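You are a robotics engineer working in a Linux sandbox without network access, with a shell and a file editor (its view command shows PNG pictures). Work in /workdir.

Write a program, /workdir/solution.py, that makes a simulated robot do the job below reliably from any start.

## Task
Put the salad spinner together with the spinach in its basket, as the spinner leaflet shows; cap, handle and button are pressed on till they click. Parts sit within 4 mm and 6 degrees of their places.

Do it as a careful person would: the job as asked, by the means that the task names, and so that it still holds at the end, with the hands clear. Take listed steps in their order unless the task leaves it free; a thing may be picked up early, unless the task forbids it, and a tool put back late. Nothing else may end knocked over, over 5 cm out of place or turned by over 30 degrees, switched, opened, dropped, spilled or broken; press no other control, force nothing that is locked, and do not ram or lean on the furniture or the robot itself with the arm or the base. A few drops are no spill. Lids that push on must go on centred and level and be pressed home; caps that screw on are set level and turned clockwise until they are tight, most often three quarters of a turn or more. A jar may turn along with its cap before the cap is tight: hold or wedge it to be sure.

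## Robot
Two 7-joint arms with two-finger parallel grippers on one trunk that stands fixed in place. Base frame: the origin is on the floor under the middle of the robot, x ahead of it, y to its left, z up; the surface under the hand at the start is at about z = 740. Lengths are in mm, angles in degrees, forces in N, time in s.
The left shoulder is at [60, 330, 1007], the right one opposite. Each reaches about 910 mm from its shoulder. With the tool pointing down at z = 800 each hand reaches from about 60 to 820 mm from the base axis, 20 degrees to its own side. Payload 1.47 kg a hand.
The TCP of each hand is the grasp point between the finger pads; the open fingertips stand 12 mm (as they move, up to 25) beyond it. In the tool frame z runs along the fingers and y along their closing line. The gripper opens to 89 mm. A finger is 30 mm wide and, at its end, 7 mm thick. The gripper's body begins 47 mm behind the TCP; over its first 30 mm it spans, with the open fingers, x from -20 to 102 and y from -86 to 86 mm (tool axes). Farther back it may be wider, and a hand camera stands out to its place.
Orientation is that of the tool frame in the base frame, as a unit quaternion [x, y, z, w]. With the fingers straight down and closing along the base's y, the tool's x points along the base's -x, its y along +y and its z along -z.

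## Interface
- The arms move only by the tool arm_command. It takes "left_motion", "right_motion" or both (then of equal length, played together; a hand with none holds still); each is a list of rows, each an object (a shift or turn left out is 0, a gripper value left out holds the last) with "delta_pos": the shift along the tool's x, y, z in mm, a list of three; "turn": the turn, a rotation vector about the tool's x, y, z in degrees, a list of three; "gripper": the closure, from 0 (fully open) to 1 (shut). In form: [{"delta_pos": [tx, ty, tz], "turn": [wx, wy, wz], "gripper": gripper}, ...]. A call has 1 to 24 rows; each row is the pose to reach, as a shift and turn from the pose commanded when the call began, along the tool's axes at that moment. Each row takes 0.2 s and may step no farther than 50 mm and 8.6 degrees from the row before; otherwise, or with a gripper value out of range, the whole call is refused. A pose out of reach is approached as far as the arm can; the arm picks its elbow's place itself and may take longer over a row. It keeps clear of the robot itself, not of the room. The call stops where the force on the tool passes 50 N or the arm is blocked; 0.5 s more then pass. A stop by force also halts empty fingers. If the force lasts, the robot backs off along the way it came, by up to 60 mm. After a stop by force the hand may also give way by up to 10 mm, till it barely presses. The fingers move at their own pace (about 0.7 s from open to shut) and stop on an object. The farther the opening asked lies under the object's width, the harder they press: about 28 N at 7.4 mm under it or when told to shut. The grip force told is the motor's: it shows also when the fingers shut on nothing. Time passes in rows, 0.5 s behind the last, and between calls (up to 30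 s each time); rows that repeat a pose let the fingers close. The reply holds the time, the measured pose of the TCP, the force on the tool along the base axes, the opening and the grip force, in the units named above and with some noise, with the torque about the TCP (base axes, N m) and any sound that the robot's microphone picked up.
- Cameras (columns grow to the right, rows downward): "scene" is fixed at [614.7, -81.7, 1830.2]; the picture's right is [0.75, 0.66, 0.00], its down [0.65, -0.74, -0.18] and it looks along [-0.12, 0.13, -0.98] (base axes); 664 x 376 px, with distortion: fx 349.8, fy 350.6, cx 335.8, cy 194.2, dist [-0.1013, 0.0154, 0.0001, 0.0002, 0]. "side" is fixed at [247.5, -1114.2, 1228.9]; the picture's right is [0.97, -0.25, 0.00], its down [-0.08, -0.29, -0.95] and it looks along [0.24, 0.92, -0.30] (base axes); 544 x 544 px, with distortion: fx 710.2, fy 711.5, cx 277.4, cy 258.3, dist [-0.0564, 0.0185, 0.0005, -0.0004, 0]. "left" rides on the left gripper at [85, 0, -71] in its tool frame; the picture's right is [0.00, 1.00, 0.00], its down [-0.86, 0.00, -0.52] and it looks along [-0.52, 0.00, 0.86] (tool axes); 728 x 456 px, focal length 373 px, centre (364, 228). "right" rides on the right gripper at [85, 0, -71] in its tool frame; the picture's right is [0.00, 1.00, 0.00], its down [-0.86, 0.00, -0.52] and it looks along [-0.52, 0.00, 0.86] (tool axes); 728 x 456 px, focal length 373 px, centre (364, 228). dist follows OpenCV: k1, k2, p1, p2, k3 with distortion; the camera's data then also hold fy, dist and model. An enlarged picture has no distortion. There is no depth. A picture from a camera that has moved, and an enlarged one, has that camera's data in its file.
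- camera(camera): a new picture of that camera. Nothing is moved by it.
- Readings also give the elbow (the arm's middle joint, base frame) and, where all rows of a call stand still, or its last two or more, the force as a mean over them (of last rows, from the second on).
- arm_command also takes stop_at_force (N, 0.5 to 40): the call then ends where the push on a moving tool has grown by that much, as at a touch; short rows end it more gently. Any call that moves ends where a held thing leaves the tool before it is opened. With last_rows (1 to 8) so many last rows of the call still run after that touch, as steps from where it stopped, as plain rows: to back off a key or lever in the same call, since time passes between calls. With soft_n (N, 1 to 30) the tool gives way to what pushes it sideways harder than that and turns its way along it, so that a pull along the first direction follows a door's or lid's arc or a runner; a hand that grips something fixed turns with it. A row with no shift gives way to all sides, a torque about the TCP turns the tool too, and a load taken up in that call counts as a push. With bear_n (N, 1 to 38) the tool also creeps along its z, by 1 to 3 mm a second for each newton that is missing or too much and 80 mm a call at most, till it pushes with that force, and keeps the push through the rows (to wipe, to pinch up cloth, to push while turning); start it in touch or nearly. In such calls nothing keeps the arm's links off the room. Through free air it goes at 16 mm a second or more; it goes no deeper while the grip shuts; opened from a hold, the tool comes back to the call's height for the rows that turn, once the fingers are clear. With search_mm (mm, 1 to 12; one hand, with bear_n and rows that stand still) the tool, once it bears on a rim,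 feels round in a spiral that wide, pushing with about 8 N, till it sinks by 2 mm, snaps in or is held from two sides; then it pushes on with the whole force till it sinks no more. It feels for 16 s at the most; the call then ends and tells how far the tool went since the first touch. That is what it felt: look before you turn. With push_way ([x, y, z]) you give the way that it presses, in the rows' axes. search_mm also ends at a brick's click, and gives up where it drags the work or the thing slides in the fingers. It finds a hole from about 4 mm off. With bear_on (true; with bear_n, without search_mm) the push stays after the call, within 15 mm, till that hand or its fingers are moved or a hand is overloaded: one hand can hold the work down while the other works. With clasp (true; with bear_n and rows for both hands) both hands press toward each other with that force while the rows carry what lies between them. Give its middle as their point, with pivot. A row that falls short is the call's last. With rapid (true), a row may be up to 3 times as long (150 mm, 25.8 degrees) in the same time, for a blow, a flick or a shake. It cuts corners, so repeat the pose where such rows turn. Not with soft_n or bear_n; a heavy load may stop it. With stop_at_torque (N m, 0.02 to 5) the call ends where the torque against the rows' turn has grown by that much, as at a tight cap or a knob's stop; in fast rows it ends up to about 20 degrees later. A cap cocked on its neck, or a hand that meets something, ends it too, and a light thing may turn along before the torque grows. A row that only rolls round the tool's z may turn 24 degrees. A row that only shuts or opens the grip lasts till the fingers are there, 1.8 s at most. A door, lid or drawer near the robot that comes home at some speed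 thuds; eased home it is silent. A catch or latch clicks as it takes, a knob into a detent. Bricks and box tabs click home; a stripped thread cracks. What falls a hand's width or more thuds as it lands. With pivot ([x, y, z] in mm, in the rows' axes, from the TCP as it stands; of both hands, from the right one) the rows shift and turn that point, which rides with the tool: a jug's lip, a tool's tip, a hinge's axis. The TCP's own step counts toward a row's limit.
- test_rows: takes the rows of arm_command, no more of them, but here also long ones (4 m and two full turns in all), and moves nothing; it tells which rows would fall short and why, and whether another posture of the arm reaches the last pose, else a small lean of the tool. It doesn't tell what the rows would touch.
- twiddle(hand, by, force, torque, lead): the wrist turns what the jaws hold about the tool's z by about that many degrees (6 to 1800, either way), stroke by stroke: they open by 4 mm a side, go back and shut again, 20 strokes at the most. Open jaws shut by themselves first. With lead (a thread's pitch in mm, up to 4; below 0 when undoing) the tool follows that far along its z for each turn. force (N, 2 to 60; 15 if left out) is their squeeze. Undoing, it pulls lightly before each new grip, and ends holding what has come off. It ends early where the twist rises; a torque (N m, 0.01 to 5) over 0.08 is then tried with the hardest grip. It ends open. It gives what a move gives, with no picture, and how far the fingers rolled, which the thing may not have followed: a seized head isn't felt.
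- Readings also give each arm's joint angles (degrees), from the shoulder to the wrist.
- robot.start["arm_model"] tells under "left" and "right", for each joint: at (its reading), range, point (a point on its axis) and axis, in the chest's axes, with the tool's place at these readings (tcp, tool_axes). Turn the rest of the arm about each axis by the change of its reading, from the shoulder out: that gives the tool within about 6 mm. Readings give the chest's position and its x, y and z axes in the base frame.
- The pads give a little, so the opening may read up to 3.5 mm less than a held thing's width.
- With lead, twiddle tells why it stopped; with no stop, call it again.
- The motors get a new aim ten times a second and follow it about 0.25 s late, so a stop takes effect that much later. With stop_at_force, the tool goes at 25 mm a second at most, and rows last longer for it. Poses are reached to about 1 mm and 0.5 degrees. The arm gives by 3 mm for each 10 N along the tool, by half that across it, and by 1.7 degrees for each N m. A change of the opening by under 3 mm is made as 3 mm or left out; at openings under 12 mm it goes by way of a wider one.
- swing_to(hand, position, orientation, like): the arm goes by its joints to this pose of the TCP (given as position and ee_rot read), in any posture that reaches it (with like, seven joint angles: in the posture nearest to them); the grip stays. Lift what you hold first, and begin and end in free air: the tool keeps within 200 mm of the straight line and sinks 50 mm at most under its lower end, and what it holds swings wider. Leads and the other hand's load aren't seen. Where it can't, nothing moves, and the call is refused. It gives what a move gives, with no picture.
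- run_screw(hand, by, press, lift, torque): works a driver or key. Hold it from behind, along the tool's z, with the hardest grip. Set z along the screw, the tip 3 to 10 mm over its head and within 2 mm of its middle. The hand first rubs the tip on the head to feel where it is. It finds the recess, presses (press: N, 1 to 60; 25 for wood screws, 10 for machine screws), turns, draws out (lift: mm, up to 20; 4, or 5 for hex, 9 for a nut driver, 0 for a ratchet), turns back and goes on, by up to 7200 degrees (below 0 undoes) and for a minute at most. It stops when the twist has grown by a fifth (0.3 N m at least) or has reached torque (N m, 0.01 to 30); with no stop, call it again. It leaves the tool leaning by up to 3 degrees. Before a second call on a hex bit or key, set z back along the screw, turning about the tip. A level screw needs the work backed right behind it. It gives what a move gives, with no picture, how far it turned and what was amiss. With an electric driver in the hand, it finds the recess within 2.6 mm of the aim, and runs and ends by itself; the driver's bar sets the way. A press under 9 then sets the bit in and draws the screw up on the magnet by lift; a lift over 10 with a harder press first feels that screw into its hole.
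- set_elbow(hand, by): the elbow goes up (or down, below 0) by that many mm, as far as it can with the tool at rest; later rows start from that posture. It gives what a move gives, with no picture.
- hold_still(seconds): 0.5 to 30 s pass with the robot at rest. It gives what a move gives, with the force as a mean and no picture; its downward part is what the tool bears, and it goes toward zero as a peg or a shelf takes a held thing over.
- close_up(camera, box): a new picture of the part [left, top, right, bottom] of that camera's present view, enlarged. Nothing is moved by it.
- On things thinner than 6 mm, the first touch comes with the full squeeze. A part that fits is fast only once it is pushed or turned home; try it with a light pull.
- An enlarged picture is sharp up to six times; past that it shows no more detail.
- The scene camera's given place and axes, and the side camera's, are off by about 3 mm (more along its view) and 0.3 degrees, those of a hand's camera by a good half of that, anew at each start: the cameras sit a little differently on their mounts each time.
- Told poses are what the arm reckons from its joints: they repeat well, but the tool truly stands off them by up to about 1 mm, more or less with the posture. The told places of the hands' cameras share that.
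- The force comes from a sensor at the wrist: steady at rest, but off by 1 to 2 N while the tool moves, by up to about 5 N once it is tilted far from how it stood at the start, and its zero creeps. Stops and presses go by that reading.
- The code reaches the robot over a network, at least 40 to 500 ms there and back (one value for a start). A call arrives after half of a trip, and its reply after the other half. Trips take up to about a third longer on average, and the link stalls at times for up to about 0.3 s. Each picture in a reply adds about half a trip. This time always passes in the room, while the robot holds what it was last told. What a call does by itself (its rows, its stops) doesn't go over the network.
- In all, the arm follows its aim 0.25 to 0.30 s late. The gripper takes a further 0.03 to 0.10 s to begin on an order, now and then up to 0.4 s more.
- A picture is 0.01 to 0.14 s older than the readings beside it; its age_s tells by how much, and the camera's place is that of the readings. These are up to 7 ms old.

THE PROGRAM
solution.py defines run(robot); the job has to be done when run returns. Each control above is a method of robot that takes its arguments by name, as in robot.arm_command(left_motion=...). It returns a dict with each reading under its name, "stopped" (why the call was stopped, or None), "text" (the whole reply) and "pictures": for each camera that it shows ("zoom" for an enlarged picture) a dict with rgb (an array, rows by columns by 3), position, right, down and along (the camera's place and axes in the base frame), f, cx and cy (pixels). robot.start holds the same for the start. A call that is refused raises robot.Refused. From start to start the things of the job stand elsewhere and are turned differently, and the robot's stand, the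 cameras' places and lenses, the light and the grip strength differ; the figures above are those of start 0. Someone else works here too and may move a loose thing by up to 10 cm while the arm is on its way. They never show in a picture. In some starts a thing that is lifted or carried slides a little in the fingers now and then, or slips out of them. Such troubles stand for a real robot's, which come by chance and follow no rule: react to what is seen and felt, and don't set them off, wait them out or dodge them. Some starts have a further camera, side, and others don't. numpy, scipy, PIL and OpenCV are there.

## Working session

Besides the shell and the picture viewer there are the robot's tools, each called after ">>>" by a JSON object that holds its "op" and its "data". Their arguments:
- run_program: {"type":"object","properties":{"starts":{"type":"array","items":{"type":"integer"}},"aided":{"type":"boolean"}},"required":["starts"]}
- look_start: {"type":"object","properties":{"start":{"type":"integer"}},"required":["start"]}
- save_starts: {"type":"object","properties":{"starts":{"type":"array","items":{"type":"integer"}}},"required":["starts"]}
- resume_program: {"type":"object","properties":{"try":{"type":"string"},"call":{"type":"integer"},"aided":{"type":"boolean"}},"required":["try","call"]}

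Start 0 reads:
time: 0.0
left_position: [424.7, 183.9, 1039.1]
left_ee_rot: [-0.002, 1.0, -0.001, -0.001]
left_contact_force: [0.0, 0.0, 0.0]
left_ft_torque: [0.0, 0.0, 0.0]
left_opening: 88.8
left_grip_force: 0.1
left_joint angles: [39.1, -17.3, -15.1, 122.1, -4.5, 74.7, -153.9]
left_elbow: [37.9, 365.0, 1302.0]
right_position: [429.9, -172.1, 1037.2]
right_ee_rot: [-0.001, 1.0, 0.0, 0.001]
right_contact_force: [0.0, 0.0, 0.0]
right_ft_torque: [0.0, 0.0, 0.0]
right_opening: 88.8
right_grip_force: 0.1
right_joint angles: [82.3, -25.0, -49.3, 120.2, -19.2, 77.4, -139.9]
right_elbow: [86.8, -427.1, 1287.0]
chest position: [0.1, -0.1, 1006.9]
chest axes: [[1.0, 0.0004, 0.0], [-0.0004, 1.0, 0.0], [0.0, 0.0, 1.0]]
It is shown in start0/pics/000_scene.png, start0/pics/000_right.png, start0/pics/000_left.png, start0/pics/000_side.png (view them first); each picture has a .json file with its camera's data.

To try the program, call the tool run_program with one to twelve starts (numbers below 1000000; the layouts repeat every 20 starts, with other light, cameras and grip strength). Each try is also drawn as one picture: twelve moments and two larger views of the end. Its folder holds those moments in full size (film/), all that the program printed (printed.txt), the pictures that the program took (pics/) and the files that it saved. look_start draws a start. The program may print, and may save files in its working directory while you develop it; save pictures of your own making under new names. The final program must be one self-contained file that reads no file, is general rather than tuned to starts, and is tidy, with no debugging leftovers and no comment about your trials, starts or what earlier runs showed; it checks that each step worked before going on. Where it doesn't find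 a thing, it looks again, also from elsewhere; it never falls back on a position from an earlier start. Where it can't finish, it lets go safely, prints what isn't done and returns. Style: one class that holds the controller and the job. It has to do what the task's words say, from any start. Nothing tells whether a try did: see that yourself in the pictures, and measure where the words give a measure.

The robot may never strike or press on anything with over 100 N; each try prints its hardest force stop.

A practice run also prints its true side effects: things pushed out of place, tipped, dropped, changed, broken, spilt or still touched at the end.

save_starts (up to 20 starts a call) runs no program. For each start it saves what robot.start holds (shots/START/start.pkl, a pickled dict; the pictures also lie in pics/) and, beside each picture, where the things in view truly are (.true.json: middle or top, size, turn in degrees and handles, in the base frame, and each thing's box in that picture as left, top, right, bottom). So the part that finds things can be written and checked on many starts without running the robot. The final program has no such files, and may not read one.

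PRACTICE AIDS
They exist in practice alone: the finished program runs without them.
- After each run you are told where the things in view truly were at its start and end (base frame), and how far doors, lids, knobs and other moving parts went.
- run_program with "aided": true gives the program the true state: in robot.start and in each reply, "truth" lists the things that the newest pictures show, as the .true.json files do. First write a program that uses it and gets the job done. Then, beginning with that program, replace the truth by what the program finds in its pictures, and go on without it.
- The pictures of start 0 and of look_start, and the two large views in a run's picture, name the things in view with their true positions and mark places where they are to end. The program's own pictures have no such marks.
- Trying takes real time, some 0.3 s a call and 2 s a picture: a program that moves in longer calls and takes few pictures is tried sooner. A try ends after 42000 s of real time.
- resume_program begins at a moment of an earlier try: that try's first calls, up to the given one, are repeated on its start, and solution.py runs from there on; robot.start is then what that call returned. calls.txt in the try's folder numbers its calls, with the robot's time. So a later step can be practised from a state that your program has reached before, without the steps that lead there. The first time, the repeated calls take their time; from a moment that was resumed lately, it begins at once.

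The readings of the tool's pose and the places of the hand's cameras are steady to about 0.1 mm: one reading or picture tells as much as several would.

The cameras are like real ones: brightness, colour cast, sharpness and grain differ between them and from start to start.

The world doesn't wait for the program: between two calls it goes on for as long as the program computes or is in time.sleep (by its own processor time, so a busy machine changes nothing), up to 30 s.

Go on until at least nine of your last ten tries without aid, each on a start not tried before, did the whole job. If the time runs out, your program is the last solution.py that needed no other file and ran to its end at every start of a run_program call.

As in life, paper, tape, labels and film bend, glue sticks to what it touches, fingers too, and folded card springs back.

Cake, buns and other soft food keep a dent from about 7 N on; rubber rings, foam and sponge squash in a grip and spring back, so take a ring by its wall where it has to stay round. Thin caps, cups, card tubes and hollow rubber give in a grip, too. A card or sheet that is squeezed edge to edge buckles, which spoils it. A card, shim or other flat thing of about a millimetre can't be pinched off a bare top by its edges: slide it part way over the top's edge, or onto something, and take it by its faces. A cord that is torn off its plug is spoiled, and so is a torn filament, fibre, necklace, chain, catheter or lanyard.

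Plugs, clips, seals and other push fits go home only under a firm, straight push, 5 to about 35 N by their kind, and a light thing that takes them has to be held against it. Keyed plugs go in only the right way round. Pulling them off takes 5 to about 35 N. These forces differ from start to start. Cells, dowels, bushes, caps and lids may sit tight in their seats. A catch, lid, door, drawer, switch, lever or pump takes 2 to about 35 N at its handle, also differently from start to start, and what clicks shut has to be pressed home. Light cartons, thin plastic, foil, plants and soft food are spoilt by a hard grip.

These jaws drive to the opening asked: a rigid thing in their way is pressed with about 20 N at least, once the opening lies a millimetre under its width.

```bash
cd /workdir; ls -laR . | head -50; cat start0/pics/*.json | head -200; nproc; free -g; python3 -V; pip list 2>/dev/null
```

```text
.:
total 16
drwxr-xr-x  4 agent agent 4096 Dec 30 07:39 .
drwxr-xr-x 22 root  root  4096 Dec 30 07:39 ..
drwxr-xr-x  2 agent agent 4096 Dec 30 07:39 pics
drwxr-xr-x  3 agent agent 4096 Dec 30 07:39 start0

./pics:
total 8
drwxr-xr-x 2 agent agent 4096 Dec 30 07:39 .
drwxr-xr-x 4 agent agent 4096 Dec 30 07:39 ..

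./start0:
total 12
drwxr-xr-x 3 agent agent 4096 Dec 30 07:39 .
drwxr-xr-x 4 agent agent 4096 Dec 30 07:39 ..
drwxr-xr-x 2 agent agent 4096 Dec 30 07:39 pics

./start0/pics:
total 1704
drwxr-xr-x 2 agent agent   4096 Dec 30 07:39 .
drwxr-xr-x 3 agent agent   4096 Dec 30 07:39 ..
-rw-r--r-- 1 agent agent    189 Jan  1  1970 000_left.json
-rw-r--r-- 1 agent agent 492018 Jan  1  1970 000_left.png
-rw-r--r-- 1 agent agent    196 Jan  1  1970 000_right.json
-rw-r--r-- 1 agent agent 411388 Jan  1  1970 000_right.png
-rw-r--r-- 1 agent agent    273 Jan  1  1970 000_scene.json
-rw-r--r-- 1 agent agent 355508 Jan  1  1970 000_scene.png
-rw-r--r-- 1 agent agent    277 Jan  1  1970 000_side.json
-rw-r--r-- 1 agent agent 451654 Jan  1  1970 000_side.png
{"position": [340.4, 183.2, 1110.6], "right": [-0.0045, 1.0, -0.0027], "down": [0.8572, 0.0052, 0.515], "along": [0.515, 0.0, -0.8572], "f": 373.4, "cx": 364.0, "cy": 228.0, "age_s": 0.112}{"position": [343.6, -171.4, 1107.7], "right": [-0.0019, 1.0, -0.0015], "down": [0.8561, 0.0024, 0.5169], "along": [0.5169, -0.0002, -0.8561], "f": 373.4, "cx": 364.0, "cy": 228.0, "age_s": 0.091}{"position": [614.7, -81.7, 1830.2], "right": [0.7544, 0.6565, 0.0], "down": [0.6461, -0.7424, -0.1771], "along": [-0.1163, 0.1336, -0.9842], "f": 349.8, "cx": 335.8, "cy": 194.2, "fy": 350.6, "dist": [-0.1013, 0.0154, 0.0001, 0.0002, 0], "model": "radial", "age_s": 0.095}{"position": [247.5, -1114.2, 1228.9], "right": [0.9673, -0.2537, 0.0], "down": [-0.0756, -0.2881, -0.9546], "along": [0.2422, 0.9234, -0.2978], "f": 710.2, "cx": 277.4, "cy": 258.3, "fy": 711.5, "dist": [-0.0564, 0.0185, 0.0005, -0.0004, 0], "model": "radial", "age_s": 0.098}2
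               total        used        free      shared  buff/cache   available
Mem:               3           0           3           0           0           3
Swap:              0           0           0
Python 3.13.15
```

View /workdir/start0/pics/000_scene.png

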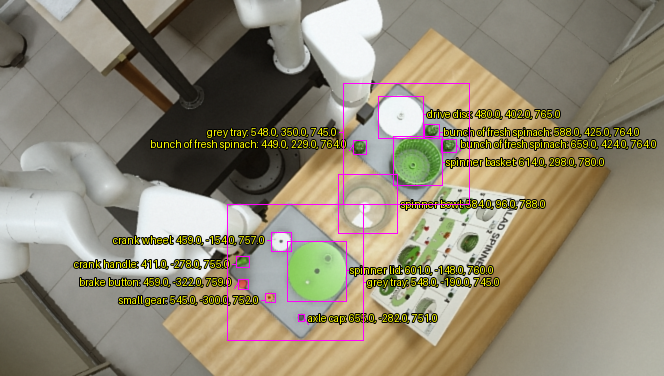

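View /workdir/start0/pics/000_right.png

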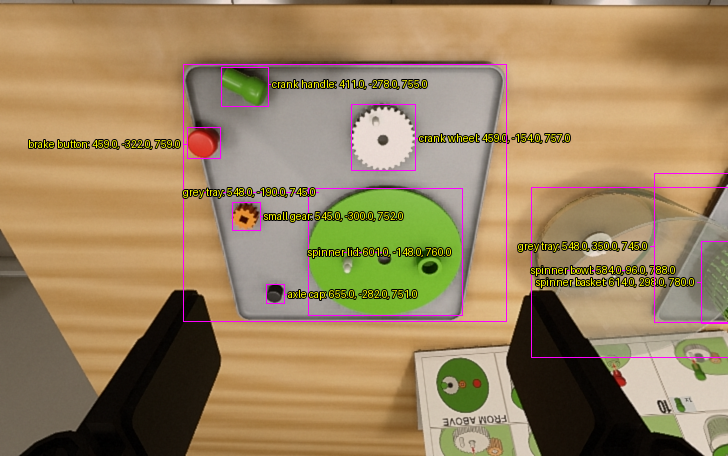

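View /workdir/start0/pics/000_left.png

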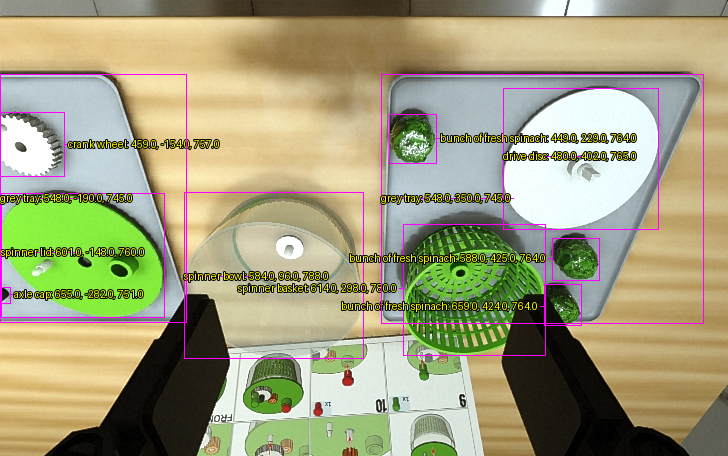

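View /workdir/start0/pics/000_side.png

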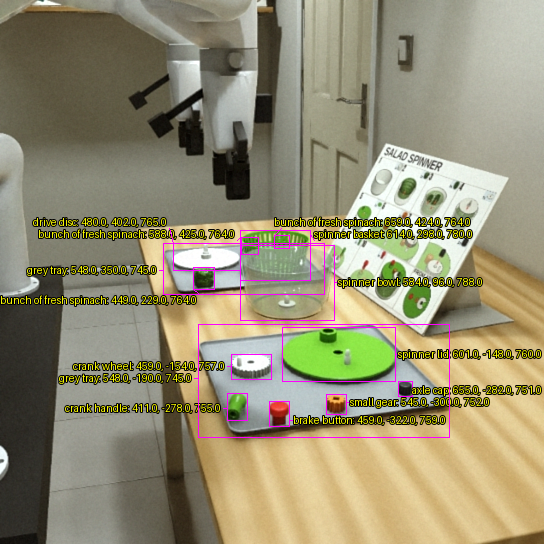

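>>> {"op": "save_starts", "data": {"starts": [0,1,2,3,4,5,6,7,8,9,10,11,12,13,14,15,16,17,18,19]}}

```text
shots/0: start.pkl, pics/000_scene.true.json, pics/000_right.true.json, pics/000_left.true.json, pics/000_side.true.json
shots/1: start.pkl, pics/000_scene.true.json, pics/000_right.true.json, pics/000_left.true.json, pics/000_side.true.json
shots/2: start.pkl, pics/000_scene.true.json, pics/000_right.true.json, pics/000_left.true.json, pics/000_side.true.json
shots/3: start.pkl, pics/000_scene.true.json, pics/000_right.true.json, pics/000_left.true.json, pics/000_side.true.json
shots/4: start.pkl, pics/000_scene.true.json, pics/000_right.true.json, pics/000_left.true.json, pics/000_side.true.json
shots/5: start.pkl, pics/000_scene.true.json, pics/000_right.true.json, pics/000_left.true.json, pics/000_side.true.json
shots/6: start.pkl, pics/000_scene.true.json, pics/000_right.true.json, pics/000_left.true.json, pics/000_side.true.json
shots/7: start.pkl, pics/000_scene.true.json, pics/000_right.true.json, pics/000_left.true.json, pics/000_side.true.json
shots/8: start.pkl, pics/000_scene.true.json, pics/000_right.true.json, pics/000_left.true.json, pics/000_side.true.json
shots/9: start.pkl, pics/000_scene.true.json, pics/000_right.true.json, pics/000_left.true.json, pics/000_side.true.json
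shots/10: start.pkl, pics/000_scene.true.json, pics/000_right.true.json, pics/000_left.true.json, pics/000_side.true.json
shots/11: start.pkl, pics/000_scene.true.json, pics/000_right.true.json, pics/000_left.true.json, pics/000_side.true.json
shots/12: start.pkl, pics/000_scene.true.json, pics/000_right.true.json, pics/000_left.true.json, pics/000_side.true.json
shots/13: start.pkl, pics/000_scene.true.json, pics/000_right.true.json, pics/000_left.true.json, pics/000_side.true.json
shots/14: start.pkl, pics/000_scene.true.json, pics/000_right.true.json, pics/000_left.true.json, pics/000_side.true.json
shots/15: start.pkl, pics/000_scene.true.json, pics/000_right.true.json, pics/000_left.true.json, pics/000_side.true.json
shots/16: start.pkl, pics/000_scene.true.json, pics/000_right.true.json, pics/000_left.true.json, pics/000_side.true.json
shots/17: start.pkl, pics/000_scene.true.json, pics/000_right.true.json, pics/000_left.true.json, pics/000_side.true.json
shots/18: start.pkl, pics/000_scene.true.json, pics/000_right.true.json, pics/000_left.true.json, pics/000_side.true.json
shots/19: start.pkl, pics/000_scene.true.json, pics/000_right.true.json, pics/000_left.true.json, pics/000_side.true.json
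```

```bash
cd /workdir; python3 -c "
import numpy, scipy, cv2, PIL
print(numpy.__version__, scipy.__version__, cv2.__version__, PIL.__version__)
try:
    import matplotlib; print('mpl')
except Exception as e: print(e)
"; ls shots shots/0 shots/0/pics; cat shots/0/pics/*scene.true.json
```

```text
2.3.5 1.16.1 4.12.0 12.3.0
No module named 'matplotlib'
shots:
0
1
10
11
12
13
14
15
16
17
18
19
2
3
4
5
6
7
8
9

shots/0:
pics
start.pkl

shots/0/pics:
000_left.json
000_left.png
000_left.true.json
000_right.json
000_right.png
000_right.true.json
000_scene.json
000_scene.png
000_scene.true.json
000_side.json
000_side.png
000_side.true.json
{"time_s": 0.0, "things": [{"name": "spinner bowl", "centre": [584.0, 96.0, 788.0], "size": [172.0, 172.0, 95.0], "yaw": -92.0, "tilt": 0, "foot_top_z": [740.0, 835.0], "box": [338, 174, 397, 233]}, {"name": "spinner basket", "centre": [614.0, 298.0, 780.0], "size": [148.0, 148.0, 72.0], "yaw": -90.0, "tilt": 0, "foot_top_z": [744.0, 816.0], "box": [393, 136, 442, 185]}, {"name": "bunch of fresh spinach", "centre": [659.0, 424.0, 764.0], "size": [40.0, 40.0, 40.0], "yaw": 21.0, "tilt": 0, "foot_top_z": [744.0, 784.0], "box": [441, 139, 456, 152]}, {"name": "bunch of fresh spinach", "centre": [588.0, 425.0, 764.0], "size": [40.0, 40.0, 40.0], "yaw": -30.0, "tilt": 0, "foot_top_z": [744.0, 784.0], "box": [424, 124, 439, 138]}, {"name": "bunch of fresh spinach", "centre": [449.0, 229.0, 764.0], "size": [40.0, 40.0, 40.0], "yaw": -46.0, "tilt": 0, "foot_top_z": [744.0, 784.0], "box": [353, 140, 366, 154]}, {"name": "drive disc", "centre": [480.0, 402.0, 765.0], "size": [150.0, 150.0, 43.0], "yaw": -90.0, "tilt": 0, "foot_top_z": [744.0, 787.0], "box": [378, 96, 423, 138]}, {"name": "spinner lid", "centre": [601.0, -148.0, 760.0], "size": [178.0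, 174.0, 33.0], "yaw": -90.0, "tilt": 0, "foot_top_z": [744.0, 777.0], "box": [287, 241, 346, 301]}, {"name": "small gear", "centre": [545.0, -300.0, 752.0], "size": [23.0, 23.0, 16.0], "yaw": 61.0, "tilt": 0, "foot_top_z": [744.0, 760.0], "box": [265, 293, 275, 302]}, {"name": "crank wheel", "centre": [459.0, -154.0, 757.0], "size": [58.0, 58.0, 27.0], "yaw": -159.0, "tilt": 0, "foot_top_z": [744.0, 771.0], "box": [271, 232, 291, 251]}, {"name": "axle cap", "centre": [655.0, -282.0, 751.0], "size": [19.0, 19.0, 15.0], "yaw": 177.0, "tilt": 0, "foot_top_z": [744.0, 759.0], "box": [298, 314, 304, 321]}, {"name": "crank handle", "centre": [411.0, -278.0, 755.0], "size": [23.0, 23.0, 36.0], "yaw": -115.0, "tilt": 84, "foot_top_z": [742.0, 768.0], "box": [236, 256, 249, 267]}, {"name": "brake button", "centre": [459.0, -322.0, 759.0], "size": [26.0, 26.0, 30.0], "yaw": 1.0, "tilt": 0, "foot_top_z": [744.0, 774.0], "box": [238, 279, 248, 289]}, {"name": "grey tray", "centre": [548.0, -190.0, 745.0], "size": [290.0, 310.0, 11.0], "yaw": -90.0, "tilt": 0, "foot_top_z": [740.0, 751.0], "box": [227, 204, 363, 340]}, {"name": "grey tray", "centre": [548.0, 350.0, 745.0], "size": [290.0, 310.0, 11.0], "yaw": -90.0, "tilt": 0, "foot_top_z": [740.0, 751.0], "box": [343, 83, 469, 204]}]}
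```

```bash
cd /workdir; cat > t1.py <<'E'
import json,pickle,numpy as np
from PIL import Image
for s in range(20):
    d=pickle.load(open(f'shots/{s}/start.pkl','rb'))
    T={}
    print('---',s,d['left_position'],d['right_position'],list(d['pictures']), d['chest position'])
    t=json.load(open(f'shots/{s}/pics/000_scene.true.json'))
    for x in t['things']: print('   ',x['name'],x['centre'],x['size'],x['yaw'],x['tilt'],x['foot_top_z'],{k:v for k,v in x.items() if k not in('name','centre','size','yaw','tilt','foot_top_z','box')} or '')
print(d.keys()); print(d['arm_model']); print(d['text'])
E
python3 t1.py > t1.out; head -120 t1.out; tail -40 t1.out; grep -e --- t1.out
```

```text
--- 0 [424.7, 183.9, 1039.1] [429.9, -172.1, 1037.2] ['scene', 'right', 'left', 'side'] [0.1, -0.1, 1006.9]
    spinner bowl [584.0, 96.0, 788.0] [172.0, 172.0, 95.0] -92.0 0 [740.0, 835.0] 
    spinner basket [614.0, 298.0, 780.0] [148.0, 148.0, 72.0] -90.0 0 [744.0, 816.0] 
    bunch of fresh spinach [659.0, 424.0, 764.0] [40.0, 40.0, 40.0] 21.0 0 [744.0, 784.0] 
    bunch of fresh spinach [588.0, 425.0, 764.0] [40.0, 40.0, 40.0] -30.0 0 [744.0, 784.0] 
    bunch of fresh spinach [449.0, 229.0, 764.0] [40.0, 40.0, 40.0] -46.0 0 [744.0, 784.0] 
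    drive disc [480.0, 402.0, 765.0] [150.0, 150.0, 43.0] -90.0 0 [744.0, 787.0] 
    spinner lid [601.0, -148.0, 760.0] [178.0, 174.0, 33.0] -90.0 0 [744.0, 777.0] 
    small gear [545.0, -300.0, 752.0] [23.0, 23.0, 16.0] 61.0 0 [744.0, 760.0] 
    crank wheel [459.0, -154.0, 757.0] [58.0, 58.0, 27.0] -159.0 0 [744.0, 771.0] 
    axle cap [655.0, -282.0, 751.0] [19.0, 19.0, 15.0] 177.0 0 [744.0, 759.0] 
    crank handle [411.0, -278.0, 755.0] [23.0, 23.0, 36.0] -115.0 84 [742.0, 768.0] 
    brake button [459.0, -322.0, 759.0] [26.0, 26.0, 30.0] 1.0 0 [744.0, 774.0] 
    grey tray [548.0, -190.0, 745.0] [290.0, 310.0, 11.0] -90.0 0 [740.0, 751.0] 
    grey tray [548.0, 350.0, 745.0] [290.0, 310.0, 11.0] -90.0 0 [740.0, 751.0] 
--- 1 [426.0, 180.0, 1054.3] [436.7, -153.6, 1032.0] ['scene', 'right', 'left', 'side'] [-0.1, -0.0, 1006.9]
    spinner bowl [579.0, 27.0, 788.0] [172.0, 172.0, 95.0] -76.0 0 [740.0, 835.0] 
    spinner basket [649.0, 251.0, 780.0] [148.0, 148.0, 72.0] -89.0 0 [744.0, 816.0] 
    bunch of fresh spinach [687.0, 399.0, 764.0] [40.0, 40.0, 40.0] -89.0 0 [744.0, 784.0] 
    bunch of fresh spinach [620.0, 378.0, 764.0] [40.0, 40.0, 40.0] -29.0 0 [744.0, 784.0] 
    bunch of fresh spinach [527.0, 207.0, 764.0] [40.0, 40.0, 40.0] -111.0 0 [744.0, 784.0] 
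    drive disc [512.0, 352.0, 765.0] [150.0, 150.0, 43.0] -89.0 0 [744.0, 787.0] 
    spinner lid [651.0, -198.0, 760.0] [178.0, 174.0, 33.0] -90.0 0 [744.0, 777.0] 
    small gear [693.0, -368.0, 752.0] [23.0, 23.0, 16.0] -113.0 0 [744.0, 760.0] 
    crank wheel [498.0, -132.0, 757.0] [58.0, 58.0, 27.0] -132.0 0 [744.0, 771.0] 
    axle cap [523.0, -267.0, 751.0] [19.0, 19.0, 15.0] 145.0 0 [744.0, 759.0] 
    crank handle [463.0, -258.0, 755.0] [23.0, 23.0, 36.0] -117.0 84 [742.0, 768.0] 
    brake button [573.0, -340.0, 759.0] [26.0, 26.0, 30.0] -94.0 0 [744.0, 774.0] 
    grey tray [598.0, -240.0, 745.0] [290.0, 310.0, 11.0] -90.0 0 [740.0, 751.0] 
    grey tray [582.0, 302.0, 745.0] [290.0, 310.0, 11.0] -89.0 0 [740.0, 751.0] 
--- 2 [424.1, 187.2, 1067.1] [435.0, -160.0, 1046.2] ['scene', 'right', 'left', 'side'] [-0.0, -0.0, 1006.9]
    spinner bowl [498.0, 76.0, 788.0] [172.0, 172.0, 95.0] 101.0 0 [740.0, 835.0] 
    spinner basket [564.0, 298.0, 780.0] [148.0, 148.0, 72.0] -90.0 0 [744.0, 816.0] 
    bunch of fresh spinach [680.0, 473.0, 760.0] [40.0, 40.0, 40.0] -104.0 0 [740.0, 780.0] 
    bunch of fresh spinach [547.0, 424.0, 764.0] [40.0, 40.0, 40.0] 104.0 0 [744.0, 784.0] 
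    bunch of fresh spinach [442.0, 260.0, 764.0] [40.0, 40.0, 40.0] 158.0 0 [744.0, 784.0] 
    drive disc [430.0, 402.0, 765.0] [150.0, 150.0, 43.0] -90.0 0 [744.0, 787.0] 
    spinner lid [551.0, -148.0, 760.0] [178.0, 174.0, 33.0] -90.0 0 [744.0, 777.0] 
    small gear [494.0, -296.0, 752.0] [23.0, 23.0, 16.0] -99.0 0 [744.0, 760.0] 
    crank wheel [381.0, -141.0, 757.0] [58.0, 58.0, 27.0] 79.0 0 [744.0, 771.0] 
    axle cap [542.0, -271.0, 751.0] [19.0, 19.0, 15.0] -23.0 0 [744.0, 759.0] 
    crank handle [359.0, -228.0, 755.0] [23.0, 23.0, 36.0] 93.0 84 [742.0, 768.0] 
    brake button [417.0, -257.0, 759.0] [26.0, 26.0, 30.0] -34.0 0 [744.0, 774.0] 
    grey tray [498.0, -190.0, 745.0] [290.0, 310.0, 11.0] -90.0 0 [740.0, 751.0] 
    grey tray [498.0, 350.0, 745.0] [290.0, 310.0, 11.0] -90.0 0 [740.0, 751.0] 
--- 3 [433.1, 165.0, 1068.0] [419.6, -195.7, 1041.3] ['scene', 'right', 'left', 'side'] [0.0, -0.0, 1007.0]
    spinner bowl [620.0, 25.0, 788.0] [172.0, 172.0, 95.0] -95.0 0 [740.0, 835.0] 
    spinner basket [651.0, 256.0, 780.0] [148.0, 148.0, 72.0] -85.0 0 [744.0, 816.0] 
    bunch of fresh spinach [681.0, 406.0, 764.0] [40.0, 40.0, 40.0] -85.0 0 [744.0, 784.0] 
    bunch of fresh spinach [615.0, 381.0, 764.0] [40.0, 40.0, 40.0] -25.0 0 [744.0, 784.0] 
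    bunch of fresh spinach [528.0, 210.0, 764.0] [40.0, 40.0, 40.0] 118.0 0 [744.0, 784.0] 
    drive disc [509.0, 349.0, 765.0] [150.0, 150.0, 43.0] -85.0 0 [744.0, 787.0] 
    spinner lid [651.0, -198.0, 760.0] [178.0, 174.0, 33.0] -90.0 0 [744.0, 777.0] 
    small gear [587.0, -338.0, 752.0] [23.0, 23.0, 16.0] -128.0 0 [744.0, 760.0] 
    crank wheel [491.0, -133.0, 757.0] [58.0, 58.0, 27.0] -120.0 0 [744.0, 771.0] 
    axle cap [633.0, -340.0, 751.0] [19.0, 19.0, 15.0] -90.0 0 [744.0, 759.0] 
    crank handle [532.0, -249.0, 755.0] [23.0, 23.0, 36.0] -153.0 84 [742.0, 768.0] 
    brake button [681.0, -348.0, 759.0] [26.0, 26.0, 30.0] 99.0 0 [744.0, 774.0] 
    grey tray [598.0, -240.0, 745.0] [290.0, 310.0, 11.0] -90.0 0 [740.0, 751.0] 
    grey tray [581.0, 303.0, 745.0] [290.0, 310.0, 11.0] -85.0 0 [740.0, 751.0] 
--- 4 [381.1, 89.2, 1071.5] [396.3, -238.0, 1045.9] ['scene', 'right', 'left', 'side'] [-0.0, -0.0, 1007.0]
    spinner bowl [642.0, -23.0, 788.0] [172.0, 172.0, 95.0] -89.0 0 [740.0, 835.0] 
    spinner basket [695.0, 193.0, 780.0] [148.0, 148.0, 72.0] -93.0 0 [744.0, 816.0] 
    bunch of fresh spinach [745.0, 337.0, 764.0] [40.0, 40.0, 40.0] -93.0 0 [744.0, 784.0] 
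    bunch of fresh spinach [676.0, 321.0, 764.0] [40.0, 40.0, 40.0] -33.0 0 [744.0, 784.0] 
    bunch of fresh spinach [579.0, 181.0, 764.0] [40.0, 40.0, 40.0] 79.0 0 [744.0, 784.0] 
    drive disc [567.0, 304.0, 765.0] [150.0, 150.0, 43.0] -93.0 0 [744.0, 787.0] 
    spinner lid [701.0, -248.0, 760.0] [178.0, 174.0, 33.0] -90.0 0 [744.0, 777.0] 
    small gear [654.0, -413.0, 752.0] [23.0, 23.0, 16.0] 164.0 0 [744.0, 760.0] 
    crank wheel [533.0, -196.0, 757.0] [58.0, 58.0, 27.0] -132.0 0 [744.0, 771.0] 
    axle cap [628.0, -367.0, 751.0] [19.0, 19.0, 15.0] -75.0 0 [744.0, 759.0] 
    crank handle [537.0, -271.0, 755.0] [23.0, 23.0, 36.0] 84.0 84 [741.0, 768.0] 
    brake button [578.0, -403.0, 759.0] [26.0, 26.0, 30.0] 87.0 0 [744.0, 774.0] 
    grey tray [648.0, -290.0, 745.0] [290.0, 310.0, 11.0] -90.0 0 [740.0, 751.0] 
    grey tray [632.0, 248.0, 745.0] [290.0, 310.0, 11.0] -93.0 0 [740.0, 751.0] 
--- 5 [357.4, 597.9, 1100.1] [425.6, -182.6, 1025.1] ['scene', 'right', 'left', 'side'] [0.0, 0.2, 1007.0]
    spinner bowl [643.0, 36.0, 788.0] [172.0, 172.0, 95.0] -94.0 0 [740.0, 835.0] 
    spinner basket [708.0, 248.0, 780.0] [148.0, 148.0, 72.0] -91.0 0 [744.0, 816.0] 
    bunch of fresh spinach [776.0, 363.0, 764.0] [40.0, 40.0, 40.0] -133.0 0 [744.0, 784.0] 
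    bunch of fresh spinach [684.0, 375.0, 764.0] [40.0, 40.0, 40.0] -31.0 0 [744.0, 784.0] 
    bunch of fresh spinach [526.0, 204.0, 764.0] [40.0, 40.0, 40.0] -87.0 0 [744.0, 784.0] 
    drive disc [576.0, 354.0, 765.0] [150.0, 150.0, 43.0] -91.0 0 [744.0, 787.0] 
    spinner lid [701.0, -198.0, 760.0] [178.0, 174.0, 33.0] -90.0 0 [744.0, 777.0] 
    small gear [706.0, -322.0, 752.0] [23.0, 23.0, 16.0] -80.0 0 [744.0, 760.0] 
    crank wheel [528.0, -136.0, 757.0] [58.0, 58.0, 27.0] 105.0 0 [744.0, 771.0] 
    axle cap [576.0, -307.0, 751.0] [19.0, 19.0, 15.0] -47.0 0 [744.0, 759.0] 
    crank handle [536.0, -295.0, 755.0] [23.0, 23.0, 36.0] 78.0 84 [742.0, 768.0] 
    brake button [626.0, -317.0, 759.0] [26.0, 26.0, 30.0] 115.0 0 [744.0, 774.0] 
    grey tray [648.0, -240.0, 745.0] [290.0, 310.0, 11.0] -90.0 0 [740.0, 751.0] 
--- 6 [367.3, 136.0, 1106.2] [339.5, -194.8, 1114.7] ['scene', 'right', 'left', 'side'] [0.1, -0.2, 1007.1]
    spinner bowl [494.0, -16.0, 788.0] [172.0, 172.0, 95.0] -108.0 0 [740.0, 835.0] 
    spinner basket [614.0, 198.0, 780.0] [148.0, 148.0, 72.0] -90.0 0 [744.0, 816.0] 
    bunch of fresh spinach [656.0, 345.0, 764.0] [40.0, 40.0, 40.0] -90.0 0 [744.0, 784.0] 
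    bunch of fresh spinach [588.0, 325.0, 764.0] [40.0, 40.0, 40.0] -30.0 0 [744.0, 784.0] 
    bunch of fresh spinach [442.0, 137.0, 764.0] [40.0, 40.0, 40.0] -141.0 0 [744.0, 784.0] 
    drive disc [480.0, 302.0, 765.0] [150.0, 150.0, 43.0] -90.0 0 [744.0, 787.0] 
    spinner lid [601.0, -248.0, 760.0] [178.0, 174.0, 33.0] -90.0 0 [744.0, 777.0] 
    small gear [545.0, -418.0, 752.0] [23.0, 23.0, 16.0] 115.0 0 [744.0, 760.0] 
    crank wheel [466.0, -207.0, 757.0] [58.0, 58.0, 27.0] -169.0 0 [744.0, 771.0] 
    axle cap [489.0, -330.0, 751.0] [19.0, 19.0, 15.0] -12.0 0 [744.0, 759.0] 
    crank handle [434.0, -328.0, 755.0] [23.0, 23.0, 36.0] -163.0 84 [742.0, 768.0] 
    brake button [488.0, -378.0, 759.0] [26.0, 26.0, 30.0] 105.0 0 [744.0, 774.0] 
    grey tray [548.0, 250.0, 745.0] [290.0, 310.0, 11.0] -90.0 0 [740.0, 751.0] 
    grey tray [548.0, -290.0, 745.0] [290.0, 310.0, 11.0] -90.0 0 [740.0, 751.0] 
--- 7 [528.5, 74.2, 1114.6] [403.7, -226.4, 1033.0] ['scene', 'right', 'left', 'side'] [-0.1, 0.1, 1006.9]
    spinner bowl [407.0, -25.0, 788.0] [172.0, 172.0, 95.0] 169.0 0 [740.0, 835.0] 
    spinner basket [502.0, 197.0, 780.0] [148.0, 148.0, 72.0] -88.0 0 [744.0, 816.0] 
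    bunch of fresh spinach [540.0, 345.0, 764.0] [40.0, 40.0, 40.0] -88.0 0 [744.0, 784.0] 
    bunch of fresh spinach [472.0, 324.0, 764.0] [40.0, 40.0, 40.0] -28.0 0 [744.0, 784.0] 
    bunch of fresh spinach [357.0, 169.0, 764.0] [40.0, 40.0, 40.0] 81.0 0 [744.0, 784.0] 
    drive disc [365.0, 298.0, 765.0] [150.0, 150.0, 43.0] -88.0 0 [744.0, 787.0] 
    spinner lid [501.0, -248.0, 760.0] [178.0, 174.0, 33.0] -90.0 0 [744.0, 777.0] 
    small gear [541.0, -389.0, 752.0] [23.0, 23.0, 16.0] -168.0 0 [744.0, 760.0] 
    crank wheel [338.0, -215.0, 757.0] [58.0, 58.0, 27.0] -143.0 0 [744.0, 771.0] 
    axle cap [501.0, -411.0, 751.0] [19.0, 19.0, 15.0] 165.0 0 [744.0, 759.0] 
    crank handle [321.0, -267.0, 755.0] [23.0, 23.0, 36.0] 101.0 84 [742.0, 768.0] 
    brake button [358.0, -416.0, 759.0] [26.0, 26.0, 30.0] 49.0 0 [744.0, 774.0] 
    grey tray [448.0, -290.0, 745.0] [290.0, 310.0, 11.0] -90.0 0 [740.0, 751.0] 
    spinner leaflet [742.0, 12.0, 873.0] [420.0, 193.0, 265.0] -92.0 0 [740.0, 1005.0] 
    grey tray [434.0, 247.0, 745.0] [290.0, 310.0, 11.0] -88.0 0 [740.0, 751.0] 
    axle cap [639.0, -459.0, 751.0] [19.0, 19.0, 15.0] -17.0 0 [744.0, 759.0] 
    crank handle [522.0, -330.0, 755.0] [23.0, 23.0, 36.0] 145.0 84 [742.0, 768.0] 
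    brake button [701.0, -426.0, 759.0] [26.0, 26.0, 30.0] 50.0 0 [744.0, 774.0] 
    grey tray [648.0, 200.0, 745.0] [290.0, 310.0, 11.0] -90.0 0 [740.0, 751.0] 
--- 19 [352.6, 170.2, 1107.0] [448.8, -113.8, 1022.9] ['scene', 'right', 'left', 'side'] [-0.1, 0.1, 1007.0]
    spinner bowl [427.0, 81.0, 788.0] [172.0, 172.0, 95.0] -79.0 0 [740.0, 835.0] 
    spinner basket [564.0, 298.0, 780.0] [148.0, 148.0, 72.0] -90.0 0 [744.0, 816.0] 
    bunch of fresh spinach [610.0, 417.0, 764.0] [40.0, 40.0, 40.0] -105.0 0 [744.0, 784.0] 
    bunch of fresh spinach [538.0, 425.0, 764.0] [40.0, 40.0, 40.0] -30.0 0 [744.0, 784.0] 
    bunch of fresh spinach [451.0, 253.0, 764.0] [40.0, 40.0, 40.0] -104.0 0 [744.0, 784.0] 
    drive disc [430.0, 402.0, 765.0] [150.0, 150.0, 43.0] -90.0 0 [744.0, 787.0] 
    spinner lid [551.0, -148.0, 760.0] [178.0, 174.0, 33.0] -90.0 0 [744.0, 777.0] 
    small gear [607.0, -277.0, 752.0] [23.0, 23.0, 16.0] 6.0 0 [744.0, 760.0] 
    crank wheel [403.0, -139.0, 757.0] [58.0, 58.0, 27.0] 135.0 0 [744.0, 771.0] 
    axle cap [477.0, -279.0, 751.0] [19.0, 19.0, 15.0] -1.0 0 [744.0, 759.0] 
    crank handle [365.0, -261.0, 755.0] [23.0, 23.0, 36.0] -179.0 84 [742.0, 768.0] 
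    brake button [554.0, -280.0, 759.0] [26.0, 26.0, 30.0] 18.0 0 [744.0, 774.0] 
    grey tray [498.0, -190.0, 745.0] [290.0, 310.0, 11.0] -90.0 0 [740.0, 751.0] 
    grey tray [498.0, 350.0, 745.0] [290.0, 310.0, 11.0] -90.0 0 [740.0, 751.0] 
dict_keys(['stopped', 'text', 'time', 'left_position', 'left_ee_rot', 'left_contact_force', 'left_ft_torque', 'left_opening', 'left_grip_force', 'left_joint angles', 'left_elbow', 'right_position', 'right_ee_rot', 'right_contact_force', 'right_ft_torque', 'right_opening', 'right_grip_force', 'right_joint angles', 'right_elbow', 'chest position', 'chest axes', 'pictures', 'arm_model'])
{'left': {'at': [69.09, -32.5, -28.43, 119.22, -14.76, 90.15, -135.42], 'range': [[-175.0, 175.0], [-116.0, 118.0], [-175.0, 175.0], [-3.0, 181.0], [-175.0, 175.0], [-95.0, 178.0], [-175.0, 175.0]], 'point': [[60.0, 330.0, 0.0], [60.0, 330.0, 0.0], [3.8, 477.1, 247.1], [41.0, 449.6, 271.9], [299.0, 223.5, 347.1], [299.0, 223.5, 347.1], [353.0, 170.3, 249.9]], 'axis': [[0.0, 0.0, -1.0], [0.9341, 0.357, 0.0], [0.1918, -0.5019, -0.8434], [0.6782, 0.689, -0.2558], [-0.7128, 0.7014, -0.0007], [0.7014, 0.7128, -0.001], [0.002, -0.0006, 1.0]], 'slides': [False, False, False, False, False, False, False], 'tcp': [352.7, 170.4, 100.1], 'tool_axes': [[-1.0, -0.0007, 0.002], [-0.0007, 1.0, 0.0006], [-0.002, 0.0006, -1.0]]}, 'right': {'at': [33.43, -6.42, -4.12, 114.76, -0.49, 71.65, -150.46], 'range': [[-175.0, 175.0], [-116.0, 118.0], [-175.0, 175.0], [-3.0, 181.0], [-175.0, 175.0], [-95.0, 178.0], [-175.0, 175.0]], 'point': [[60.0, -330.0, 0.0], [60.0, -330.0, 0.0], [32.6, -348.1, 291.2], [78.2, -322.5, 297.0], [382.7, -151.1, 262.8], [382.7, -151.1, 262.8], [448.8, -113.7, 165.8]], 'axis': [[0.0, 0.0, 1.0], [-0.551, 0.8345, 0.0], [-0.0933, -0.0616, 0.9937], [-0.4899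, 0.8717, 0.008], [0.8262, 0.4672, -0.3148], [-0.4923, 0.8705, 0.0], [0.0, 0.0, -1.0]], 'slides': [False, False, False, False, False, False, False], 'tcp': [448.8, -113.7, 16.0], 'tool_axes': [[-1.0, 0.0009, 0.0], [0.0009, 1.0, 0.0], [0.0, 0.0, -1.0]]}}
time: 0.0
left_position: [352.6, 170.2, 1107.0]
left_ee_rot: [0.0, 1.0, 0.0, -0.001]
left_contact_force: [0.0, 0.0, 0.0]
left_ft_torque: [0.0, 0.0, 0.0]
left_opening: 88.8
left_grip_force: 0.0
left_joint angles: [69.1, -32.5, -28.4, 119.2, -14.8, 90.1, -135.4]
left_elbow: [40.9, 449.9, 1279.0]
right_position: [448.8, -113.8, 1022.9]
right_ee_rot: [0.001, 1.0, 0.0, 0.0]
right_contact_force: [0.0, 0.0, 0.0]
right_ft_torque: [0.0, 0.0, 0.0]
right_opening: 88.8
right_grip_force: 0.1
right_joint angles: [33.4, -6.4, -4.1, 114.8, -0.5, 71.7, -150.5]
right_elbow: [78.1, -323.0, 1304.1]
chest position: [-0.1, 0.1, 1007.0]
chest axes: [[1.0, 0.0, 0.0], [0.0, 1.0, 0.0], [0.0, 0.0, 1.0]]
--- 0 [424.7, 183.9, 1039.1] [429.9, -172.1, 1037.2] ['scene', 'right', 'left', 'side'] [0.1, -0.1, 1006.9]
--- 1 [426.0, 180.0, 1054.3] [436.7, -153.6, 1032.0] ['scene', 'right', 'left', 'side'] [-0.1, -0.0, 1006.9]
--- 2 [424.1, 187.2, 1067.1] [435.0, -160.0, 1046.2] ['scene', 'right', 'left', 'side'] [-0.0, -0.0, 1006.9]
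--- 3 [433.1, 165.0, 1068.0] [419.6, -195.7, 1041.3] ['scene', 'right', 'left', 'side'] [0.0, -0.0, 1007.0]
--- 4 [381.1, 89.2, 1071.5] [396.3, -238.0, 1045.9] ['scene', 'right', 'left', 'side'] [-0.0, -0.0, 1007.0]
--- 5 [357.4, 597.9, 1100.1] [425.6, -182.6, 1025.1] ['scene', 'right', 'left', 'side'] [0.0, 0.2, 1007.0]
--- 6 [367.3, 136.0, 1106.2] [339.5, -194.8, 1114.7] ['scene', 'right', 'left', 'side'] [0.1, -0.2, 1007.1]
--- 7 [528.5, 74.2, 1114.6] [403.7, -226.4, 1033.0] ['scene', 'right', 'left', 'side'] [-0.1, 0.1, 1006.9]
--- 8 [454.4, 306.1, 1053.0] [434.9, -158.5, 1022.4] ['scene', 'right', 'left', 'side'] [-0.0, -0.0, 1007.3]
--- 9 [367.1, 135.3, 1094.4] [362.2, -148.9, 1111.8] ['scene', 'right', 'left', 'side'] [0.0, -0.1, 1007.0]
--- 10 [384.6, 73.2, 1068.8] [383.0, -259.5, 1070.9] ['scene', 'right', 'left', 'side'] [0.0, -0.1, 1007.0]
--- 11 [444.5, 129.2, 1031.9] [328.3, -627.8, 1032.1] ['scene', 'right', 'left', 'side'] [-0.0, -0.0, 1007.0]
--- 12 [431.3, 166.3, 1022.3] [420.4, -193.3, 1034.5] ['scene', 'right', 'left', 'side'] [0.1, 0.0, 1007.0]
--- 13 [418.9, 196.8, 1035.1] [417.0, -201.8, 1029.9] ['scene', 'right', 'left', 'side'] [0.0, -0.1, 1007.0]
--- 14 [422.8, 187.6, 1047.0] [415.5, -204.3, 1038.5] ['scene', 'right', 'left', 'side'] [-0.0, -0.0, 1006.8]
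--- 15 [376.9, 106.1, 1069.3] [408.3, -218.0, 1098.0] ['scene', 'right', 'left', 'side'] [-0.0, 0.0, 1007.0]
--- 16 [368.0, 135.1, 1097.6] [431.4, -166.4, 1054.3] ['scene', 'right', 'left', 'side'] [-0.1, -0.1, 1007.0]
--- 17 [560.2, 329.2, 1033.7] [362.3, -146.3, 1101.8] ['scene', 'right', 'left', 'side'] [-0.1, -0.1, 1006.9]
--- 18 [447.0, 117.1, 1046.9] [395.9, -238.8, 1113.0] ['scene', 'right', 'left', 'side'] [0.1, 0.0, 1007.1]
--- 19 [352.6, 170.2, 1107.0] [448.8, -113.8, 1022.9] ['scene', 'right', 'left', 'side'] [-0.1, 0.1, 1007.0]
```

```bash
cd /workdir; cat > t2.py <<'E'
import json,pickle,numpy as np
from PIL import Image
short={'spinner bowl':'bowl','spinner basket':'bask','bunch of fresh spinach':'sp','drive disc':'disc','spinner lid':'lid','small gear':'gear','crank wheel':'wheel','axle cap':'cap','crank handle':'hand','brake button':'btn','grey tray':'tray','spinner leaflet':'LEAF'}
for s in range(20):
    T={}
    for c in ['scene','left','right','side']:
        t=json.load(open(f'shots/{s}/pics/000_{c}.true.json'))
        for x in t['things']: T[(x['name'],tuple(x['centre']))]=x
    print(s,' '.join(f"{short.get(x['name'],x['name'])}({x['centre'][0]:.0f},{x['centre'][1]:.0f}{','+str(int(x['yaw'])) if x['name'] in('crank handle','spinner leaflet','spinner lid','drive disc') else ''}{'T'+str(x['tilt']) if x['tilt'] else ''})" for x in T.values() if 'tray' not in x['name']))
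for k,rng in enumerate([range(0,10),range(10,20)]):
    W=Image.new('RGB',(544*4,544*3))
    for i,s in enumerate(rng):
        W.paste(Image.open(f'shots/{s}/pics/000_side.png'),((i%4)*544,(i//4)*544))
    W.save(f'm_side{k}.png')
    W=Image.new('RGB',(664*3,376*4))
    for i,s in enumerate(rng):
        W.paste(Image.open(f'shots/{s}/pics/000_scene.png'),((i%3)*664,(i//3)*376))
    W.save(f'm_scene{k}.png')
E
python3 t2.py
```

```text
0 bowl(584,96) bask(614,298) sp(659,424) sp(588,425) sp(449,229) disc(480,402,-90) lid(601,-148,-90) gear(545,-300) wheel(459,-154) cap(655,-282) hand(411,-278,-115T84) btn(459,-322)
1 bowl(579,27) bask(649,251) sp(687,399) sp(620,378) sp(527,207) disc(512,352,-89) lid(651,-198,-90) gear(693,-368) wheel(498,-132) cap(523,-267) hand(463,-258,-117T84) btn(573,-340)
2 bowl(498,76) bask(564,298) sp(680,473) sp(547,424) sp(442,260) disc(430,402,-90) lid(551,-148,-90) gear(494,-296) wheel(381,-141) cap(542,-271) hand(359,-228,93T84) btn(417,-257)
3 bowl(620,25) bask(651,256) sp(681,406) sp(615,381) sp(528,210) disc(509,349,-85) lid(651,-198,-90) gear(587,-338) wheel(491,-133) cap(633,-340) hand(532,-249,-153T84) btn(681,-348)
4 bowl(642,-23) bask(695,193) sp(745,337) sp(676,321) sp(579,181) disc(567,304,-93) lid(701,-248,-90) gear(654,-413) wheel(533,-196) cap(628,-367) hand(537,-271,84T84) btn(578,-403)
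5 bowl(643,36) bask(708,248) sp(776,363) sp(684,375) sp(526,204) disc(576,354,-91) lid(701,-198,-90) gear(706,-322) wheel(528,-136) cap(576,-307) hand(536,-295,78T84) btn(626,-317)
6 bowl(494,-16) bask(614,198) sp(656,345) sp(588,325) sp(442,137) disc(480,302,-90) lid(601,-248,-90) gear(545,-418) wheel(466,-207) cap(489,-330) hand(434,-328,-163T84) btn(488,-378)
7 bowl(407,-25) bask(502,197) sp(540,345) sp(472,324) sp(357,169) disc(365,298,-88) lid(501,-248,-90) gear(541,-389) wheel(338,-215) cap(501,-411) hand(321,-267,101T84) btn(358,-416) LEAF(742,12,-92)
8 bowl(565,113) bask(614,348) sp(674,520) sp(588,475) sp(468,330) disc(480,452,-90) lid(597,-103,-89) gear(635,-220) wheel(451,-37) cap(547,-261) hand(464,-139,133T84) btn(451,-276)
9 bowl(611,83) bask(714,298) sp(759,461) sp(688,425) sp(597,256) disc(580,402,-90) lid(678,-142,-88) gear(751,-292) wheel(524,-110) cap(636,-289) hand(518,-201,-53T84) btn(571,-289)
10 bowl(571,-12) bask(608,198) sp(650,373) sp(582,325) sp(474,170) disc(474,301,-90) lid(601,-248,-90) gear(534,-393) wheel(448,-210) cap(583,-390) hand(434,-358,0T84) btn(664,-422)
11 bowl(602,-12) bask(702,202) sp(740,350) sp(673,328) sp(543,160) disc(566,302,-88) lid(674,-231,-89) gear(620,-365) wheel(528,-240) cap(735,-363) hand(525,-309,-103T84) btn(681,-394)
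12 bowl(451,32) bask(514,248) sp(628,394) sp(520,418) sp(353,210) disc(380,352,-90) lid(501,-198,-90) gear(545,-345) wheel(343,-196) cap(356,-300) hand(324,-269,44T84) btn(413,-372) LEAF(741,-27,-90)
13 bowl(632,31) bask(648,253) sp(695,365) sp(618,379) sp(488,210) disc(511,353,-88) lid(651,-198,-90) gear(703,-340) wheel(498,-160) cap(658,-319) hand(532,-249,-161T84) btn(591,-319)
14 bowl(590,38) bask(714,248) sp(702,414) sp(830,439) sp(560,185) disc(580,352,-90) lid(701,-198,-90) gear(729,-352) wheel(548,-160) cap(683,-366) hand(520,-326,127T84) btn(574,-315)
15 bowl(458,15) bask(551,225) sp(621,360) sp(527,353) sp(415,216) disc(419,331,-91) lid(551,-198,-90) gear(603,-340) wheel(398,-160) cap(412,-336) hand(367,-299,-8T84) btn(491,-354)
16 bowl(461,37) bask(505,251) sp(488,378) sp(621,413) sp(379,215) disc(369,352,-89) lid(501,-198,-90) gear(472,-334) wheel(359,-151) cap(373,-329) hand(383,-233,59T84) btn(429,-361) LEAF(746,50,-93)
17 bowl(429,81) bask(564,298) sp(675,489) sp(577,474) sp(403,260) disc(430,402,-90) lid(535,-152,-91) gear(584,-295) wheel(383,-112) cap(529,-273) hand(345,-187,66T84) btn(458,-273) LEAF(805,28,-79)
18 bowl(609,-67) bask(714,148) sp(822,353) sp(756,292) sp(553,110) disc(580,252,-90) lid(701,-298,-90) gear(753,-440) wheel(528,-243) cap(639,-459) hand(522,-330,145T84) btn(701,-426)
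19 bowl(427,81) bask(564,298) sp(610,417) sp(538,425) sp(451,253) disc(430,402,-90) lid(551,-148,-90) gear(607,-277) wheel(403,-139) cap(477,-279) hand(365,-261,-179T84) btn(554,-280)
```

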